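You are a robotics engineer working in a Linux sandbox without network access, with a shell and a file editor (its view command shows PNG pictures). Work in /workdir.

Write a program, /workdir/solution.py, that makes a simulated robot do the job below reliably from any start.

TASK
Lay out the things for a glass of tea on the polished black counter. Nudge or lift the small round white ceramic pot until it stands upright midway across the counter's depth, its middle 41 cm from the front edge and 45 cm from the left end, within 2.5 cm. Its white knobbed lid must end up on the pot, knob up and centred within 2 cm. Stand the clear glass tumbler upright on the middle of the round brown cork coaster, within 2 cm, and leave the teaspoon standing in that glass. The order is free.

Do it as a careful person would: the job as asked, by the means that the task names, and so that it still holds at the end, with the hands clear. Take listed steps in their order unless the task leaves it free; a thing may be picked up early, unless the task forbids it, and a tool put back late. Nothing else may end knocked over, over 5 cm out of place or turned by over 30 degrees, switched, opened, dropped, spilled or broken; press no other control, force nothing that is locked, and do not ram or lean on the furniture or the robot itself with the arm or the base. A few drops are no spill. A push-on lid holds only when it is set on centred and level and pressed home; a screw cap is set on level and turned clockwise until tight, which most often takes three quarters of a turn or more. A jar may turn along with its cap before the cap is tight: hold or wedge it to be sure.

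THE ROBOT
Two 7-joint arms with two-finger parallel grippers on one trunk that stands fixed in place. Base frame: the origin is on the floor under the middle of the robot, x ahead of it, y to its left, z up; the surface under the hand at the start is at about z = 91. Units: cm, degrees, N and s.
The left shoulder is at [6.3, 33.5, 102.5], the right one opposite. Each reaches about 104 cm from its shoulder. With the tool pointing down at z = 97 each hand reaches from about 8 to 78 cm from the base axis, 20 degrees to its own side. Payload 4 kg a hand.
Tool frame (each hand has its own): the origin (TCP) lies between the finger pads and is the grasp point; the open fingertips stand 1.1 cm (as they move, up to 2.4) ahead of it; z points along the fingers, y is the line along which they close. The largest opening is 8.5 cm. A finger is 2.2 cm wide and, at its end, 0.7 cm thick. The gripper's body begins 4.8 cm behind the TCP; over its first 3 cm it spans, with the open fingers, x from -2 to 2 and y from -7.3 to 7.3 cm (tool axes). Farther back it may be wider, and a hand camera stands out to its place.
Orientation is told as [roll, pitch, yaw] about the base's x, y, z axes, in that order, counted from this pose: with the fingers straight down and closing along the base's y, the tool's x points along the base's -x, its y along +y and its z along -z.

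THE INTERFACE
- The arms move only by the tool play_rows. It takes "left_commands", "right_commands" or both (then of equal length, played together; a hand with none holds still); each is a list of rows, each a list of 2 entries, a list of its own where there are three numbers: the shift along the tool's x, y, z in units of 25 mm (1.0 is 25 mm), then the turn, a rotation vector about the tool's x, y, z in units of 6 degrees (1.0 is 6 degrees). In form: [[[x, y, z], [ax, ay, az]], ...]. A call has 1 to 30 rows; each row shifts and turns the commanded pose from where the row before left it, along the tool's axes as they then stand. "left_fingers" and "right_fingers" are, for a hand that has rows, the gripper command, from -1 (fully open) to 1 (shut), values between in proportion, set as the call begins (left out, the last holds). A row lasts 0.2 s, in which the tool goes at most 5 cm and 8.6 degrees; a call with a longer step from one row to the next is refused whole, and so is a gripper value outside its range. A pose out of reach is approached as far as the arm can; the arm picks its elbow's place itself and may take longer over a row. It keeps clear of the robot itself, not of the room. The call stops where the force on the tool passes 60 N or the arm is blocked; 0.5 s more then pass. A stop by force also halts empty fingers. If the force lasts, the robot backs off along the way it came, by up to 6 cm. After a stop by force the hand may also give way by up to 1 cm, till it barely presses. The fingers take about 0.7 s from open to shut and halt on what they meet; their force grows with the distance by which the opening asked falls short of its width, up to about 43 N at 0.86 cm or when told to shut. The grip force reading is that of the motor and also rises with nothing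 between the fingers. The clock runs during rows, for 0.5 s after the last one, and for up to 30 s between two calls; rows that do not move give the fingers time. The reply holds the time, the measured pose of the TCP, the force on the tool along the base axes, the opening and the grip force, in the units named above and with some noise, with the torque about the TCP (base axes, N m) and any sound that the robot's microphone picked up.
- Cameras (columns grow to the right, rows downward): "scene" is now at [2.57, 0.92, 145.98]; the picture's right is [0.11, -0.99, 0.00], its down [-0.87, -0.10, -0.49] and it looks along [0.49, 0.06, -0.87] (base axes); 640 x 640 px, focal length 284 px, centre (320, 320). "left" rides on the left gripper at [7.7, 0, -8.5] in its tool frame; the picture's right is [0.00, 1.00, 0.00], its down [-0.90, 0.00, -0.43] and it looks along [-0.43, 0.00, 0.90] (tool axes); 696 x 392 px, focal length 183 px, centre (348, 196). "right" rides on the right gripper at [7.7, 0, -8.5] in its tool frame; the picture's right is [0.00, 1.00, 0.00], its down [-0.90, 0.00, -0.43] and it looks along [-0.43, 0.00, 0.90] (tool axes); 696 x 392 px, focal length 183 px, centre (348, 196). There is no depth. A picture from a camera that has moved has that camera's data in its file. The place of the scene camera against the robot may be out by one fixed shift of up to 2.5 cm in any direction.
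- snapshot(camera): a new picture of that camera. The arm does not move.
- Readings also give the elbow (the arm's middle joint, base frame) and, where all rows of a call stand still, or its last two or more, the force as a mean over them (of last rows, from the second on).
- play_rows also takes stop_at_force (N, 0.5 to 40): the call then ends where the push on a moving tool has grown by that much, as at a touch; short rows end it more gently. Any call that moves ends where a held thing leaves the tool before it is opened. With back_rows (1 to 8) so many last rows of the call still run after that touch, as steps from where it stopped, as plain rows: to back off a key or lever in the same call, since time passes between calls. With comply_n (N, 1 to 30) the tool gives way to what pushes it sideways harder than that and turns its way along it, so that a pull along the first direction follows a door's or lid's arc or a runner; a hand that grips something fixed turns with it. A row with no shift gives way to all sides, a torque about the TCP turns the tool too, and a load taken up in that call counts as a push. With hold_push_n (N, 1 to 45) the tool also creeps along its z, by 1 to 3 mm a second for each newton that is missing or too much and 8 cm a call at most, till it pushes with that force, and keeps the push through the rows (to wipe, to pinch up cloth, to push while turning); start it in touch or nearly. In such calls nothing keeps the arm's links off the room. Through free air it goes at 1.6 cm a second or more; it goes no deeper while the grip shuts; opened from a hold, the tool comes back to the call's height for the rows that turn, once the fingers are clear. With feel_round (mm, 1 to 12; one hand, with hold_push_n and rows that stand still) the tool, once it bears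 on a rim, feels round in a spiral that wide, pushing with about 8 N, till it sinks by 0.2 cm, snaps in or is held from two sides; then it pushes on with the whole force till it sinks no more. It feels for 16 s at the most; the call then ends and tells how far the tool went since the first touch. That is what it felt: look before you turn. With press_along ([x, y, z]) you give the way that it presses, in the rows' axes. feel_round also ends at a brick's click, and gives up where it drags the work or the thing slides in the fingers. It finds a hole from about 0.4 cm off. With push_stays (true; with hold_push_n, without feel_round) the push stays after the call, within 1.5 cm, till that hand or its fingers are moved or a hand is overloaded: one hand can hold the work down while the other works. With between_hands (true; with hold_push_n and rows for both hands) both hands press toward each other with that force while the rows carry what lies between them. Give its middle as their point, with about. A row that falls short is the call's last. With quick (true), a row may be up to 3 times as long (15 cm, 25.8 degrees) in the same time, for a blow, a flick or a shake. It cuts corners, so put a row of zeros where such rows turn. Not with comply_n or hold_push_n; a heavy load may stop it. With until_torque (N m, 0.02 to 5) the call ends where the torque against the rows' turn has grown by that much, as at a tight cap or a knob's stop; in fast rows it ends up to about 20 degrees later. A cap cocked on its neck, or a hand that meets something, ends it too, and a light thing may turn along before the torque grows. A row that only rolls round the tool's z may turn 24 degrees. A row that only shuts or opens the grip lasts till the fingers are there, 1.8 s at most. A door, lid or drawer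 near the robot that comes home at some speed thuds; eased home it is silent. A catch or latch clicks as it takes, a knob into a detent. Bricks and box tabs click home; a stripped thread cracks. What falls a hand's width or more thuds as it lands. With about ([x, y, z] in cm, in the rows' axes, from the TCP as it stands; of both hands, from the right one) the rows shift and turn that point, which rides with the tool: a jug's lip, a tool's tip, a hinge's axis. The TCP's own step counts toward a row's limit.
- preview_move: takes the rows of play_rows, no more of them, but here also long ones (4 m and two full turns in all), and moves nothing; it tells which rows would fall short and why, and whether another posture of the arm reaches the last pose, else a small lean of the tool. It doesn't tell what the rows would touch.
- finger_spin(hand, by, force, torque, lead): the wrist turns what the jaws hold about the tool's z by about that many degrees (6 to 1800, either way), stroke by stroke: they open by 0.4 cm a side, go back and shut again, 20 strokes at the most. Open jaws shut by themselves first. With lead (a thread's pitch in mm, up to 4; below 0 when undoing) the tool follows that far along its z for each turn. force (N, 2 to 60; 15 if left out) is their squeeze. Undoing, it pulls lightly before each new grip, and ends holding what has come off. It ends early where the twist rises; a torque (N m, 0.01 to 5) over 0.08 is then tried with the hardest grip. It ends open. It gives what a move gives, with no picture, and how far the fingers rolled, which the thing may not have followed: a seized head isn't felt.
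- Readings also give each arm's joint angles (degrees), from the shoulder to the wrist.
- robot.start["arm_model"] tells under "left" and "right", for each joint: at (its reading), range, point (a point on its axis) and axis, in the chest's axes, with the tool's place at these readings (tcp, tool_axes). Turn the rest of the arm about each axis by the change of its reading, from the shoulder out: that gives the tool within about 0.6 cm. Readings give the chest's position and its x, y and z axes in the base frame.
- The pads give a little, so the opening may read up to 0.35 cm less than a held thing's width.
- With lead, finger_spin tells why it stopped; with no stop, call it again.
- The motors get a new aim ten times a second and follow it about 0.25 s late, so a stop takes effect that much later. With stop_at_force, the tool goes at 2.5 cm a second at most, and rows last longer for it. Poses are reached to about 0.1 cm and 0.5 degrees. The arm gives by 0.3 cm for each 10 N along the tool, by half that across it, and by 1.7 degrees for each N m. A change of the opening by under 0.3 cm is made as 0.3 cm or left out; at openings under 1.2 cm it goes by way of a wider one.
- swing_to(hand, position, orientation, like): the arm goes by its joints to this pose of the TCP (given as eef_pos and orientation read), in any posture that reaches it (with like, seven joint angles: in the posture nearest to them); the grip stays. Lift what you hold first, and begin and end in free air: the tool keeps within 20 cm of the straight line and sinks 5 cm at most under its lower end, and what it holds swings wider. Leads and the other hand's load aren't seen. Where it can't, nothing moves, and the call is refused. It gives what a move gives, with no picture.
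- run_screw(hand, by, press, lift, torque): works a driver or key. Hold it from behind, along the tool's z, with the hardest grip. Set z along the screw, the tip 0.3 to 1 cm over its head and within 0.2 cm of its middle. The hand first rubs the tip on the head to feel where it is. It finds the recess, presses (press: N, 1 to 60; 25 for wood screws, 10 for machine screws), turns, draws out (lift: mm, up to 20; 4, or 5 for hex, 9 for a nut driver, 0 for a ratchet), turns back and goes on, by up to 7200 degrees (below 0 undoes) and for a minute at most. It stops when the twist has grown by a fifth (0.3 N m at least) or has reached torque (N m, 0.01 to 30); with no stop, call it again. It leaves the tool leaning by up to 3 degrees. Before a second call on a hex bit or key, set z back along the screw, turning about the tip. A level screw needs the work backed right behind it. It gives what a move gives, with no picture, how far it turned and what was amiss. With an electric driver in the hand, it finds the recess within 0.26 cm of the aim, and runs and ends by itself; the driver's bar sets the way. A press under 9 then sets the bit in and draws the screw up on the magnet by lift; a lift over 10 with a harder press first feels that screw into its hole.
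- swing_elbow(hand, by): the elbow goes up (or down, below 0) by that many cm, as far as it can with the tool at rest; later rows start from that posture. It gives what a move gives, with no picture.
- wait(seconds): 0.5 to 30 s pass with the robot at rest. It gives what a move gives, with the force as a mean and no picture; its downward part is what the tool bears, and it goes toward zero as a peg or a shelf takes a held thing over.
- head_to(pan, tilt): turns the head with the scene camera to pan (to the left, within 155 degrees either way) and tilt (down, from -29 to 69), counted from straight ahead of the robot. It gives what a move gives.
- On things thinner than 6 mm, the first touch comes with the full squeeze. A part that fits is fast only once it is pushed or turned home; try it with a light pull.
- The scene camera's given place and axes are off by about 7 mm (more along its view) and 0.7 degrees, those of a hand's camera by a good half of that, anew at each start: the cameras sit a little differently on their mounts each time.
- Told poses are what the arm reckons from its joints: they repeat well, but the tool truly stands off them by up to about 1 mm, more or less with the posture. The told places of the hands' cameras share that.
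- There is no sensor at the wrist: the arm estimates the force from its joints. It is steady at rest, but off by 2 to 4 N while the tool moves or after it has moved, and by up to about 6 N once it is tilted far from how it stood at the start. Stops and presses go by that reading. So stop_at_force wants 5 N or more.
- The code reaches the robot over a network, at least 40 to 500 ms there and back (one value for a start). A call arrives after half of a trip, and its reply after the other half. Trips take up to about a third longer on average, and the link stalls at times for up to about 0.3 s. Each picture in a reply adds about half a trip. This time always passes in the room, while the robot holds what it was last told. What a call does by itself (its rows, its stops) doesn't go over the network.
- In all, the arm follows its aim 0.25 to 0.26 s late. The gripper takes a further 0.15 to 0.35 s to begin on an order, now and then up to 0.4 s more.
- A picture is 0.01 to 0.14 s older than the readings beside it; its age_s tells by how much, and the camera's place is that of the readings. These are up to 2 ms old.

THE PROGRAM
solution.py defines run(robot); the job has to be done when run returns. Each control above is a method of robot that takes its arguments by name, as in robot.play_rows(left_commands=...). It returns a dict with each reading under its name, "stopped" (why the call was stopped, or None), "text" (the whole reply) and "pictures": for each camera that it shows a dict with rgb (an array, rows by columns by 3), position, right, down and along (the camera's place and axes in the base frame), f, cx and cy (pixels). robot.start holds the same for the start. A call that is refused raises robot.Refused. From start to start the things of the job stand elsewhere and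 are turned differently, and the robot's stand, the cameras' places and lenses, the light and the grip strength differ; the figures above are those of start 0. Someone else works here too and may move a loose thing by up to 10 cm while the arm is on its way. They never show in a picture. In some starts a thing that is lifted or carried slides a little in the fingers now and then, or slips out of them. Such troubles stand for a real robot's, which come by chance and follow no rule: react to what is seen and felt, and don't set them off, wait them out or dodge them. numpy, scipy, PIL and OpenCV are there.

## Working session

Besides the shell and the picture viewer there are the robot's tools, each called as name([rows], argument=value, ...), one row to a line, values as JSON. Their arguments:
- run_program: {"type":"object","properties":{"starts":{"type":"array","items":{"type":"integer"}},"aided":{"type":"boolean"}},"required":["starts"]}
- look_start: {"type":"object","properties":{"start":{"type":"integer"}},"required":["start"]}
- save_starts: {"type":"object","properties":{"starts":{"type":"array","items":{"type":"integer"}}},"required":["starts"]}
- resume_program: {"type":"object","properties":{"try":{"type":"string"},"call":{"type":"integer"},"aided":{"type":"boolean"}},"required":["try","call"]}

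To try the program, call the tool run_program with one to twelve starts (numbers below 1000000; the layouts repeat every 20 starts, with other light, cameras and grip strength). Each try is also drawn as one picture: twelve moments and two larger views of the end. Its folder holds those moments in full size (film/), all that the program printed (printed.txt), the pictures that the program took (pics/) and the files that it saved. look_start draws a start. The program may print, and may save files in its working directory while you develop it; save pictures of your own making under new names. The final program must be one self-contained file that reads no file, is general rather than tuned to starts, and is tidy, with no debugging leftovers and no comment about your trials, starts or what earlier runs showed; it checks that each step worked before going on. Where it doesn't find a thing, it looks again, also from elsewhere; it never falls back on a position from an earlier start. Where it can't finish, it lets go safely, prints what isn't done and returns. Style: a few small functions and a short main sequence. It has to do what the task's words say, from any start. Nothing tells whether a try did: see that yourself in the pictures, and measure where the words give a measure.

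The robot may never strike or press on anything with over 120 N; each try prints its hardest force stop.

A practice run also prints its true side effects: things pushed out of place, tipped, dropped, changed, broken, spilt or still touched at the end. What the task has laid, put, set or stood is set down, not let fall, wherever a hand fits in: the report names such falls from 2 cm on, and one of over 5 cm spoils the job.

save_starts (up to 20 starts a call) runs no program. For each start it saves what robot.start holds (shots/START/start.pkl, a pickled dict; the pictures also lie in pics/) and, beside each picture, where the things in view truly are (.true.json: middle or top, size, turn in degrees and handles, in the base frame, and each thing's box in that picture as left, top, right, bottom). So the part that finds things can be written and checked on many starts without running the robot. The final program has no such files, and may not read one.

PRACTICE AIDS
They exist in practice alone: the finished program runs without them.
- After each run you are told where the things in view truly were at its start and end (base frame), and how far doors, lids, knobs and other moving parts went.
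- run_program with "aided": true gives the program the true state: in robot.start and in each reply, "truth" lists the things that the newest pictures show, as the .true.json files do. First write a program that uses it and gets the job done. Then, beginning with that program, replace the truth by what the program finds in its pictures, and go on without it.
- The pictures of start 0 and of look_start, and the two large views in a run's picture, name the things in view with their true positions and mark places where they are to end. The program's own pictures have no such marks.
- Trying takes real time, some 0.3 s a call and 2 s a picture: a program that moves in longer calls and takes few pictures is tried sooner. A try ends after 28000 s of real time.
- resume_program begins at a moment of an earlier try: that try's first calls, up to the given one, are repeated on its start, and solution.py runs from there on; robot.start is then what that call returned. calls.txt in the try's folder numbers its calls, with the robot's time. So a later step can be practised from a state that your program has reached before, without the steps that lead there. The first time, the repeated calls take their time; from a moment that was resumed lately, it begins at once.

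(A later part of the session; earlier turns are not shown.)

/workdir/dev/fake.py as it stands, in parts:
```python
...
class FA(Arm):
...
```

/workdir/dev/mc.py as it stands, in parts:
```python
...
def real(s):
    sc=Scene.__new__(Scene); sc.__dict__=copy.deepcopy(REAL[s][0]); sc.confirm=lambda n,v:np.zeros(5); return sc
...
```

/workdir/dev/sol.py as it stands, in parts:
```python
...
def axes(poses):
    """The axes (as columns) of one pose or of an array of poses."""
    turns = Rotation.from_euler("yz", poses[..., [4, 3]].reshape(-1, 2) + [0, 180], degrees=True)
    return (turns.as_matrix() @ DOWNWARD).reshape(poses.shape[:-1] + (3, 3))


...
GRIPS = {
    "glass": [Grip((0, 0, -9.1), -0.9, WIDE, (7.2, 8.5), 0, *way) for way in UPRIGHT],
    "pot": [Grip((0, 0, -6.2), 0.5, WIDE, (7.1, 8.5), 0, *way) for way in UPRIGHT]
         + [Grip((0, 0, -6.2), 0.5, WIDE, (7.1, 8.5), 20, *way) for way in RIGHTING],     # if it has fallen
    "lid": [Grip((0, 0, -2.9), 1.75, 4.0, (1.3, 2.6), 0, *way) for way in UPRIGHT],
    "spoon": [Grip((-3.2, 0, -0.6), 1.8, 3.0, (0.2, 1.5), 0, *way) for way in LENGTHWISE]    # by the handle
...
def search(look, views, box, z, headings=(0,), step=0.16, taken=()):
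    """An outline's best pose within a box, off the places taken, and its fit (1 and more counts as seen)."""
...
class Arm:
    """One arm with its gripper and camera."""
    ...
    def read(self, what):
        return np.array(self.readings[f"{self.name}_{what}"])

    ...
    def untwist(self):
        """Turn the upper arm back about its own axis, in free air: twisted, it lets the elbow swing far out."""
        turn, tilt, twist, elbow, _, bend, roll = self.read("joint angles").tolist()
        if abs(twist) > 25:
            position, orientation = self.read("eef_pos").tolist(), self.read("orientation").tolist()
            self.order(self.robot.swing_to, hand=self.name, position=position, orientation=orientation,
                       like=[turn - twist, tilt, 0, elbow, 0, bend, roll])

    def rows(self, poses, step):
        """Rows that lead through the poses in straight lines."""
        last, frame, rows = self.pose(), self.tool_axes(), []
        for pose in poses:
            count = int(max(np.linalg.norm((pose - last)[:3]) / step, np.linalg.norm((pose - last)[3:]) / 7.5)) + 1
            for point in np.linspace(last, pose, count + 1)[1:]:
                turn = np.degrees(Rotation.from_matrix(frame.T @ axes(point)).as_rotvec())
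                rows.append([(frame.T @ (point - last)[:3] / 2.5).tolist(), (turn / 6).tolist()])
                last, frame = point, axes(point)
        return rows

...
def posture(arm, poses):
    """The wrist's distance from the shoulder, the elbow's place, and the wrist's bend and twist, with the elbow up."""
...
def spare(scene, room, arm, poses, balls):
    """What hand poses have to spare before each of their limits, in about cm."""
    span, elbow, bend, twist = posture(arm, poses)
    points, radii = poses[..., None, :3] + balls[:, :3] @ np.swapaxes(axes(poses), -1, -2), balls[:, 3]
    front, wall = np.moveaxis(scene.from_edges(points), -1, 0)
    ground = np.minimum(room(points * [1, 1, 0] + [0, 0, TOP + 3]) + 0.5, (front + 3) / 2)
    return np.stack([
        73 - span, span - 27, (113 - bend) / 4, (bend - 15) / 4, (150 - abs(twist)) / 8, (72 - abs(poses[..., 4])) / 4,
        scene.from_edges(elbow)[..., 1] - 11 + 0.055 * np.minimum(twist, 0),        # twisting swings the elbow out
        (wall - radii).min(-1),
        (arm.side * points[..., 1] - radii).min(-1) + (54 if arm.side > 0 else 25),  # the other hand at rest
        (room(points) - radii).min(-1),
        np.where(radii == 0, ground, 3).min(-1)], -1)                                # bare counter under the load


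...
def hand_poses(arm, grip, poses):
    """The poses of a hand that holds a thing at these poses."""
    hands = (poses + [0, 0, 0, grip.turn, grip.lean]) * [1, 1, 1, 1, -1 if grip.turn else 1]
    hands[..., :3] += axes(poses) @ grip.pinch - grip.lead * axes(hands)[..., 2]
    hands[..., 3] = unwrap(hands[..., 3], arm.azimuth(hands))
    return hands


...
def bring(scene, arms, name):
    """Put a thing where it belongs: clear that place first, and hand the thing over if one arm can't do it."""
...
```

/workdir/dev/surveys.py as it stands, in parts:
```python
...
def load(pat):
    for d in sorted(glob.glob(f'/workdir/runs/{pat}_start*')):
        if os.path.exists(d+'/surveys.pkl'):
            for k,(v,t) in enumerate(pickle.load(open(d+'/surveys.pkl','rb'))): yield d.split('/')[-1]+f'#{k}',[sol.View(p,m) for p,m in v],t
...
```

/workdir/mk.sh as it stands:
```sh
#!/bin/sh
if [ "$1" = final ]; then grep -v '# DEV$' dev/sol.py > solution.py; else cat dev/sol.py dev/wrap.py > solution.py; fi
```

View /workdir/runs/033_start133/film.png

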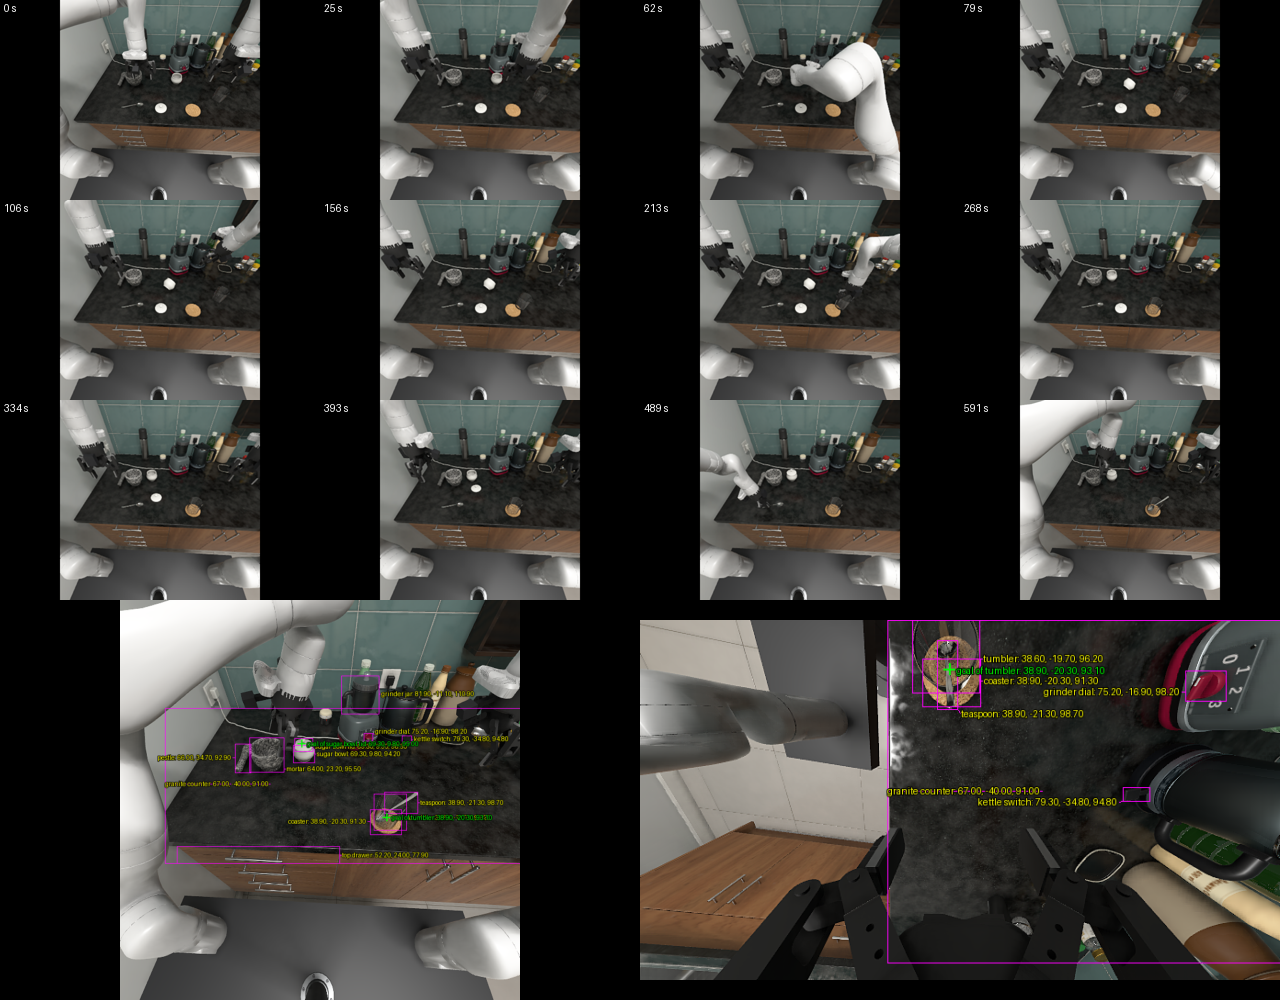

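```bash
cd /workdir && python3 - <<'E'
import pickle,glob,re,numpy as np
d=pickle.load(open('shots/0/start.pkl','rb'))['arm_model']['left']
J=[v for k,v in d.items() if isinstance(v,list) and v and isinstance(v[0],dict)] or [[v for v in d.values() if isinstance(v,dict)]]
print([j['range'] for j in J[0]])
L=pickle.load(open('runs/033_start133/log.pkl','rb'))
for e in L[-9:]: print(e['tag'][-22:],e['cam'],e['rep']['left_joint angles'],e['rep']['left_orientation'])
R=[]
for f in sorted(glob.glob('runs/0[23]*/out.txt')+glob.glob('runs/017*/out.txt')):
    m=(999,)
    for l in open(f):
        k=re.search(r'\] ([lr]) (\S+) n=.*p=(\[.*?\]) q3=(\S+) q67=\[(.*?),',l)
        if k and float(k[5])<m[0]: m=(float(k[5]),k[1],k[2].split('>')[-4:-2],k[3],k[4],f.split('/')[1])
    if len(m)>1: R.append(m)
R.sort(); print(len(R)); [print(r) for r in R[:16]]
E
grep -v "pic \|  way" runs/033_start133/out.txt | sed 's/run>//; s/>play>order//; s/ F=\[[^]]*\]//' | grep -B8 -m1 "steps farther" | cut -c1-200; grep -n " 5[12][0-9]\.[0-9] s" runs/033_start133/calls.txt
```

```text
[]
arry>pick>view>picture left [11.8, 7.5, 11.4, 114.3, -19.4, 57.1, -90.4] [0.0, -14.9, -79.8]
rry>place>view>picture left [23.6, 11.4, -29.5, 82.0, -4.6, 64.9, 24.5] [0.0, 25.2, 105.2]
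run>survey>picture left [57.3, 5.8, 56.0, 77.9, 175.2, -98.7, -103.4] [-0.1, 0.0, 101.2]
run>survey>picture right [57.3, 5.8, 56.0, 77.9, 175.2, -98.7, -103.4] [-0.1, 0.0, 101.2]
run>survey>picture left [51.1, 12.6, 55.0, 72.3, 169.7, -100.3, -89.5] [0.1, -0.1, 90.9]
run>survey>picture right [51.1, 12.6, 55.0, 72.3, 169.7, -100.3, -89.5] [0.1, -0.1, 90.9]
run>survey>picture left [50.5, 10.8, 53.2, 73.5, 171.3, -99.9, -79.9] [0.1, -0.1, 80.6]
run>survey>picture right [50.5, 10.8, 53.2, 73.5, 171.3, -99.9, -79.9] [0.1, -0.1, 80.6]
run>survey>picture left [-116.0, -37.0, -94.0, 56.8, 138.8, -113.9, -68.8] [0.2, 0.2, 70.5]
56
(-117.5, 'l', ['survey', 'go'], '[48.15, 12.57, 116.66]', '-10.0', '033_start133')
(-3.2, 'l', ['place', 'feel'], '[47.13, -17.78, 103.96]', '62.4', '033_start128')
(2.2, 'l', ['let_go', 'fingers'], '[33.3, -28.52, 103.62]', '-56.3', '023_start27')
(4.6, 'l', ['place', 'feel'], '[73.88, 14.5, 97.75]', '60.4', '031_start130')
(6.1, 'l', ['place', 'feel'], '[55.31, -25.63, 103.39]', '40.9', '017_start81')
(6.8, 'l', ['let_go', 'fingers'], '[54.25, -26.19, 103.8]', '41.8', '023_start11')
(8.0, 'l', ['place', 'feel'], '[56.74, -26.36, 103.81]', '42.4', '031_start126')
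(9.8, 'l', ['place', 'feel'], '[68.94, -13.38, 103.76]', '40.9', '028_start112')
(10.8, 'l', ['let_go', 'grip'], '[66.48, -22.9, 103.73]', '-29.4', '017_start82')
(11.0, 'l', ['place', 'feel'], '[68.92, 9.52, 98.4]', '61.8', '033_start131')
(12.4, 'l', ['back_off', 'go'], '[55.93, -26.4, 107.32]', '38.9', '023_start17')
(12.4, 'l', ['let_go', 'fingers'], '[53.89, -25.87, 103.56]', '29.4', '028_start111')
(13.5, 'r', ['place', 'feel'], '[77.8, -32.86, 104.3]', '55.8', '030_start134')
(16.3, 'l', ['let_go', 'fingers'], '[44.06, -27.68, 103.84]', '-30.0', '033_start135')
(16.8, 'r', ['let_go', 'fingers'], '[69.04, -13.65, 103.53]', '-41.1', '029_start132')
(16.9, 'l', ['place', 'feel'], '[60.74, -18.33, 103.81]', '42.1', '031_start123')
  [550] r survey>fingers n=5 p=[42.93, -34.85, 117.98] q3=20.6 q67=[98.4, 105.6] ely=-32.23 o=8.52 
  untwist left [-2.700000000000003, 10.8, 0, 73.5, 0, -99.9, -79.9] [-121.3, -32.5, -79.4, 70.7, 145.6, -111.6, -51.0] [17.09, 12.7, 137.59] None
  [560] l survey>go n=5 p=[45.05, 9.52, 117.0] q3=-94.0 q67=[-113.9, -68.8] ely=9.2 o=8.52 
  untwist left [-22.0, -37.0, 0, 56.8, 0, -113.9, -68.8] [-2.0, 36.3, -78.4, 56.8, -142.2, -110.1, -129.4] [30.41, 34.9, 136.8] None
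  swing left [21.69, 29.4, 141.31]
  [584] l survey>go n=30 p=[48.15, 12.57, 116.66] q3=-10.0 q67=[-117.5, -3.6] ely=25.11 o=8.52 
  [585] l survey>go n=6 p=[46.3, 13.01, 116.0] q3=-9.6 q67=[-111.7, 30.5] ely=22.49 o=8.52 
Looking again: the left hand did not get where it was sent
Looking again: row 1 steps farther than a row can; nothing moved
252:252 511.7 s play_rows
253:253 516.8 s swing_elbow
254:254 518.6 s play_rows
255:255 520.5 s swing_elbow
256:256 525.6 s play_rows
257:257 528.1 s play_rows
258:258 528.2 s snapshot
```

```bash
cd /workdir && python3 - <<'E'
import pickle,glob,re,sys,numpy as np
sys.path.insert(0,'dev'); import sol; from sol import *
d=pickle.load(open('shots/0/start.pkl','rb'))['arm_model']['left']; print({k:(v if k not in('tcp','tool_axes') else '') for k,v in d.items()}.keys(), re.findall(r"'range': (\[.*?\])",str(d)))
class R0: start={}
R=[]
for f in sorted(glob.glob('runs/02[3-9]*/out.txt')+glob.glob('runs/03*/out.txt')):
    cur=None
    for l in open(f):
        k=re.match(r'  plan (\w+) (\w+) (\S+) (\w+) \((.*?)\) \[(.*?)\] \[(.*?)\]',l)
        if k:
            g=tuple(int(x) for x in k[5].split(',')); cur=None
            G=[x for x in GRIPS[k[1]] if x[4:]==g]
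            if G: cur=(k[1],k[2],Arm(R0,k[4]),G[0],np.array(k[7].split(),float),float(k[3]))
        k=re.search(r'\] ([lr]) \S*place>feel\S* n=.*p=(\[.*?\]) q3=(\S+) q67=\[(.*?),(.*?)\] ely=(\S+)',l)
        if k and cur:
            h=hand_poses(cur[2],cur[3],cur[4]); span,el,b,tw=posture(cur[2],h)
            R.append((float(k[4]),round(float(b)),round(float(tw)),round(float(span)),round(float(k[6])-float(el[1])),cur[0],cur[2].name[0],int(h[3]),int(h[4]),cur[5]))
R=sorted(set(R)); print(len(R)); print('q6 model_bend twist span elbow_dy'); [print(*r) for r in R[:26]]
A=np.array([r[:2] for r in R])
for lo in range(15,60,5): m=(A[:,1]>=lo)&(A[:,1]<lo+5); print(lo,m.sum(),A[m,0].min() if m.any() else '')
E
```

```text
dict_keys(['at', 'range', 'point', 'axis', 'slides', 'tcp', 'tool_axes']) ['[[-175.0, 175.0]']
261
q6 model_bend twist span elbow_dy
-16.3 26 -130 41 11 spoon l -75 60 12.1
-14.4 26 -130 41 11 spoon l -75 60 12.1
-3.2 30 120 45 -9 spoon l -30 60 11.8
-2.1 30 120 45 -9 spoon l -30 60 11.8
3.7 32 -116 48 7 spoon l -90 60 10.8
4.6 40 125 50 -16 pot l 15 60 22.7
6.8 32 -116 48 7 spoon l -90 60 10.8
6.9 28 100 55 -6 spoon l -30 60 13.2
8.0 26 95 57 -7 spoon l -30 60 12.1
8.6 28 100 55 -6 spoon l -30 60 13.2
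9.7 26 95 57 -6 spoon l -30 60 12.1
9.8 28 95 57 -8 spoon l -14 60 13.0
11.0 45 127 49 -15 pot l 15 60 22.6
11.3 28 95 57 -7 spoon l -14 60 13.0
12.6 28 99 55 -4 spoon l -30 60 10.9
13.1 25 81 61 -5 spoon l -30 60 16.4
13.5 39 -106 53 15 spoon r -29 60 11.3
14.3 39 -106 53 15 spoon r -29 60 11.3
14.7 25 81 61 -5 spoon l -30 60 16.4
14.8 28 99 55 -3 spoon l -30 60 10.9
16.8 25 -63 54 4 spoon l -75 50 12.0
16.9 37 100 56 -7 spoon l -15 60 11.7
17.0 37 116 47 -11 spoon r 44 60 11.5
17.6 31 -129 39 7 spoon r -15 60 11.6
17.8 39 -107 53 11 spoon r -29 60 11.7
18.0 25 -63 54 4 spoon l -75 50 12.0
15 0 
20 0 
25 21 -16.3
30 19 -3.2
35 16 13.5
40 11 4.6
45 17 11.0
50 7 46.1
55 23 45.9
```

```bash
cd /workdir && cat > dev/mc4.py <<'E'
"""Hand-overs and costs on the 20 real layouts."""
import sys; sys.path.insert(0,'/workdir/dev')
from mc import *
for s in range(20):
    sc=real(s); arms=[FA('left'),FA('right')]; out=io.StringIO(); err=''; sol.RANDOM=np.random.default_rng(s)
    with contextlib.redirect_stdout(out):
        try:
            for n in GRIPS: bring(sc,arms,n)
        except Trouble as e: err=e
    P=[l.split()[1:5] for l in out.getvalue().splitlines() if l.startswith('  plan') and float(l.split()[3])<1000]
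    print(s,err,' '.join(f"{p[0][0]}{'~' if p[1]=='None' else ''}{p[3][0].upper()}{float(p[2]):.0f}" for p in P),end=' | ')
print()
E
python3 dev/mc4.py
python3 - <<'E'
s=open('/workdir/dev/sol.py').read()
def rep(a,b):
    global s
    assert s.count(a)==1,(a,s.count(a)); s=s.replace(a,b)
rep('''        73 - span, span - 27, (113 - bend) / 4, (bend - 15) / 4, (150 - abs(twist)) / 8, (72 - abs(poses[..., 4])) / 4,
''','''        73 - span, span - 27, (113 - bend) / 4, (150 - abs(twist)) / 8, (72 - abs(poses[..., 4])) / 4,
        (bend - np.maximum(15, abs(twist) / 3)) / 4,                                 # a wrist too straight flips over
''')
rep("        if abs(twist) > 25:\n","        if abs(twist) > 25 and bend > 0:\n")
rep('''                rows.append([(frame.T @ (point - last)[:3] / 2.5).tolist(), (turn / 6).tolist()])
                last, frame = point, axes(point)
''','''                turn /= max(1, np.linalg.norm(turn) / 8.5)   # a hand left askew is righted over several rows
                rows.append([(frame.T @ (point - last)[:3] / 2.5).tolist(), (turn / 6).tolist()])
                last, frame = point, frame @ Rotation.from_rotvec(turn, degrees=True).as_matrix()
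''')
open('/workdir/dev/sol.py','w').write(s)
E
python3 dev/mc4.py
```

```text
0  gR1 pL1 lL16 sR12 | 1  gR1 pL1 lL14 sL16 | 2  gR2 pL1 lL16 sL14 | 3  gR2 pL1 lL15 sL12 | 4  gR1 pL1 lL15 s~L6 sR12 | 5  gR2 pL1 lL15 sL11 | 6  gR1 pL1 lL15 sL12 | 7  gR1 pL1 lR14 s~L7 sL13 | 8  gR2 pL0 lL14 sL12 | 9  gR1 pL1 lL15 sL24 | 10  gR1 pL1 lL16 sL21 | 11  gR1 pL1 lR15 sL22 | 12  gR2 pL2 lL16 s~L7 sR12 | 13  gR1 pL2 lR14 sL12 | 14  gR2 pL2 lL15 s~L5 sR12 | 15  gR1 pL1 lL15 sL12 | 16  gR1 pL2 lL15 s~L5 sR12 | 17  gR1 pL1 lL15 sL17 | 18  gR1 pL1 lL15 s~L5 sR12 | 19  gR1 pL1 lL15 sL15 | 
0  gR1 pL1 lL16 sR12 | 1  gR1 pL1 lL14 sL17 | 2  gR2 pL1 lL16 sL19 | 3  gR2 pL1 lL15 sL12 | 4  gR1 pL1 lL15 s~L6 sR12 | 5  gR2 pL1 lL15 sL11 | 6  gR1 pL1 lL15 sL12 | 7  gR1 pL1 lR14 s~L7 sL14 | 8  gR2 pL0 lL14 sL12 | 9  gR1 pL1 lL15 sL24 | 10  gR1 pL1 lL16 sL21 | 11  gR1 pL1 lL15 sL23 | 12  gR2 pL2 lL16 s~L7 sR12 | 13  gR1 pL2 lR14 sL12 | 14  gR2 pL2 lL15 s~L5 sR12 | 15  gR1 pL1 lL15 sL12 | 16  gR1 pL2 lL15 s~L5 sR12 | 17  gR1 pL1 lL15 s~L6 sR12 | 18  gR1 pL1 lL15 s~L5 sR12 | 19  gR1 pL1 lL15 sL15 | 
```

```bash
cd /workdir && (timeout 560 python3 dev/mc2.py 0 100 > /tmp/a.txt & timeout 560 python3 dev/mc2.py 100 200 > /tmp/b.txt; wait); cat /tmp/a.txt /tmp/b.txt | cut -c1-200
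```

```text
2 corner [33. 55.] pot[18 65] lid[16 35] glass[ 7 91] coaster[23 97] spoon[12 12] h1 M[36. 23.] no hand can take the spoon ['no hand can take the spoon']
26 corner [28. 54.] pot[26 42] lid[ 6 45] glass[18 69] coaster[14 88] spoon[30 15] h251 M[36. 30.] no hand can take the spoon ['no hand can take the spoon']
100 corner [23. 60.] pot[13 43] lid[14 24] glass[17 59] coaster[31 62] spoon[27 26] h239 M[36. 32.] no hand can take the spoon ['no hand can take the spoon']
176 corner [33. 64.] pot[ 9 46] lid[ 5 22] glass[26 80] coaster[15 68] spoon[22 10] h198 M[36. 27.] no hand can take the spoon ['no hand can take the spoon']
```

```bash
cd /workdir && ./mk.sh && python3 -c "import solution" && echo ok
```

```text
ok
```

resume_program(try="033_start133", call=254, aided=true)

```text
start 133: the program ran to its end; ended at 557 s after 23 calls; force stops 0; side effects: none; picture: runs/034_start133/film.png
truly, at the start (base frame, cm): sugar bowl middle [66.4, -10.6, 94.2], turned 179.0 degrees; granite counter top [67.0, -40.0, 91.0], turned -90.0 degrees; sugar bowl lid middle [39.2, 0.9, 92.8], turned -177.0 degrees; tumbler middle [49.4, -39.4, 95.6], turned -96.0 degrees; coaster middle [39.0, -20.4, 91.3], turned -166.0 degrees; teaspoon middle [40.3, 20.3, 91.8], turned -80.0 degrees; glass top [49.4, -39.4, 92.2], turned -96.0 degrees; mortar middle [64.0, 23.2, 95.5], turned -90.0 degrees; top drawer middle [52.2, 24.0, 77.9], slid to 0.0 (shut 0.0, open 47.5); pestle middle [66.0, 34.7, 92.9], turned -2.0 degrees; grinder dial middle [75.2, -16.9, 98.2], turned to 0.0 degrees (shut 0.0, open 144.0); grinder jar middle [81.9, -11.1, 110.9], turned 115.0 degrees
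truly, at the end (base frame, cm): sugar bowl middle [69.3, 9.8, 94.2], turned -87.0 degrees; granite counter top [67.0, -40.0, 91.0], turned -90.0 degrees; sugar bowl lid middle [69.3, 9.9, 98.6], turned -168.0 degrees; tumbler middle [38.6, -19.7, 96.2], turned -80.0 degrees; coaster middle [38.9, -20.3, 91.3], turned -166.0 degrees; teaspoon middle [38.9, -21.3, 98.7], turned 104.0 degrees; glass top [38.6, -19.7, 92.8], turned -80.0 degrees; mortar middle [64.0, 23.2, 95.5], turned -90.0 degrees; pestle middle [66.0, 34.7, 92.9], turned -2.0 degrees; top drawer middle [52.2, 24.0, 77.9], slid to 0.0 (shut 0.0, open 47.5)
truly, parts that move: top drawer slides from 0 (shut) to 475 (open) mm: 0 at the start, 0 to 0 on the way, 0 at the end; grinder dial turns from 0 (shut) to 144 (open) degrees: 0 at the start, 0 to 0 on the way, 0 at the end; kettle switch turns from 0 (shut) to 14 (open) degrees: 0 at the start, 0 to 0 on the way, 0 at the end; kettle lid turns from 0 (shut) to 82 (open) degrees: -0 at the start, -0 to -0 on the way, -0 at the end; timer dial turns from 0 (shut) to 355 (open) degrees: 0 at the start, 0 to 0 on the way, 0 at the end; second drawer slides from 0 (shut) to 475 (open) mm: 0 at the start, 0 to 0 on the way, 0 at the end
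All is laid out.
```

```bash
cd /workdir && ./mk.sh final && python3 -c "import solution; print('imports')" && wc -l solution.py && awk 'length>120{print FILENAME": "FNR": "length}' solution.py; grep -n "DEV\|truth\|open(\|pickle\|print(" solution.py; diff dev/final_024.py solution.py | grep '^>' | cut -c1-125 | head -n 90; python3 - <<'E'
import ast,re
src=open('/workdir/solution.py').read(); t=ast.parse(src)
names={n.name for n in ast.walk(t) if isinstance(n,(ast.FunctionDef,ast.ClassDef))}|{x.id for n in t.body if isinstance(n,ast.Assign) for y in n.targets for x in ast.walk(y) if isinstance(x,ast.Name)}
print('unused:',[n for n in names if len(re.findall(r'\b'+n+r'\b',src))<2])
E
ls runs | sed 's/.*start//' | sort -n | uniq | awk '$1>=100' | tr '\n' ' '
```

```text
imports
732 solution.py
731:            print("Looking again:", trouble)
732:    print("Not seen in its place: " + ", ".join(undone) if undone else "All is laid out.")
> underside, and heading and lean are those of its long axis (toward the spoon's bowl or a fallen pot's foot).
> def fallen_outline(rim):
>     """The edges of the pot's rim that still show when it lies on its side, leaning by 60 degrees."""
>     place, normal, _ = rim[rim[:, 1].real > -0.3].T
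>     normal, height = normal + normal.real, np.round(6.5 + 1.74 * place.real) / 2
>     return np.column_stack([place - place.real / 2 - 5.6, normal / abs(normal), height])
> 
> 
> Look = namedtuple("Look", "outline tone power near far lean", defaults=[0])
> OPEN_POT = Look(np.vstack([ring(3.9, 6.5), ring(3.45, 6.5, -1)]), GREY, 1, 0.22, 0.44)
> COVERED_POT = Look(ring(3.95, 6.8), GREY, 1, 0.45, 0.92)
> FALLEN_POT = Look(fallen_outline(OPEN_POT.outline), GREY, 1, 0.3, 0.75, lean=60)
>     "pot": [OPEN_POT, COVERED_POT],
> RIGHTING = list(itertools.product([180, 0], [-30, -45, -60]))
>     "pot": [Grip((0, 0, -6.2), 0.5, WIDE, (7.1, 8.5), 0, *way) for way in UPRIGHT]
>          + [Grip((0, 0, -6.2), 0.5, WIDE, (7.1, 8.5), 20, *way) for way in RIGHTING],     # if it has fallen
>         results.append((np.r_[box[0] + summit(fits) * step, z, heading, look.lean], fits.max()))
> def recognise(looks, *where, **options):
>     return max((search(look, *where, **options) for look in looks), key=lambda result: result[1])
>     """What is where on the counter, as found in views from all round.
>     Each step of leniency lets fainter outlines count as seen and takes 1 cm of padding off the clutter.
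>     """
> 
>     def __init__(self, views, leniency):
>         self.least_fit = 1 - 0.1 * leniency
>         if fit < self.least_fit:
>         self.clutter = ndimage.minimum_filter(relief(views, candidates), 2 * leniency + 1)
>         options = [recognise(LOOKS[name], views, box, TOP, headings, taken=taken)]
>         elif name == "pot":
>             options.append(search(FALLEN_POT, views, box, TOP + 2.5, range(0, 360, 10), 0.2))
>             pose, fit = recognise(LOOKS[name], views, around(below, 2.5), below[2] + rise)
>         if fit < self.least_fit:
>         if name == "pot" and not pose[4]:
>         old, looks = self.poses[name], LOOKS[name]
>         if name == "pot":
>             looks = [FALLEN_POT if old[4] else COVERED_POT if self.covered else OPEN_POT]
>         turns = np.zeros(1) if self.is_round(name) else np.arange(-12, 13)
>         new, fit = recognise(looks, [view], around(old, 1.3), old[2], old[3] + turns, 0.1)
>         if fit < self.least_fit:
>     def is_round(self, name):
>         return name != "spoon" and not self.poses[name][4]
> 
>         return turned(self.poses[name]) if self.is_round(name) else self.poses[name][None]
>         if abs(twist) > 25 and bend > 0:
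>                 turn /= max(1, np.linalg.norm(turn) / 8.5)   # a hand left askew is righted over several rows
>                 last, frame = point, frame @ Rotation.from_rotvec(turn, degrees=True).as_matrix()
>         73 - span, span - 27, (113 - bend) / 4, (150 - abs(twist)) / 8, (72 - abs(poses[..., 4])) / 4,
>         (bend - np.maximum(15, abs(twist) / 3)) / 4,                                 # a wrist too straight flips over
> def survey(arms, scene, leniency):
>     arms = sorted(arms, key=lambda arm: arm.side * arm.pose()[1])   # a hand that reaches across draws back first
>     return Scene([View(picture, arm.mount) for arm in arms for picture in pictures[arm]], leniency)
>     """Come down over a thing in steps, measuring it before each, and grip it."""
>     arm, grip, source = move.arm, move.grip, move.source
>     travel(scene, arm, hand_poses(arm, grip, source) + 5 * UP, hand_balls(grip.opening))
>     for height in 4.5, 3.5:
>         shift = scene.confirm(name, arm.view())
>         source = source + shift if scene.is_round(name) else scene.poses[name]
>         take = hand_poses(arm, grip, source)
>         arm.go(take + height * UP)
>     if short > 2.6 or (short < -0.7 and name != "spoon") or not arm.holds(grip):
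>             scene = survey(arms, scene, leniency=number // 7)
unused: ['run']
100 101 102 103 104 105 106 107 108 109 110 111 112 113 114 115 116 117 118 119 120 121 122 123 124 125 126 127 128 129 130 131 132 133 134 135 137 
```

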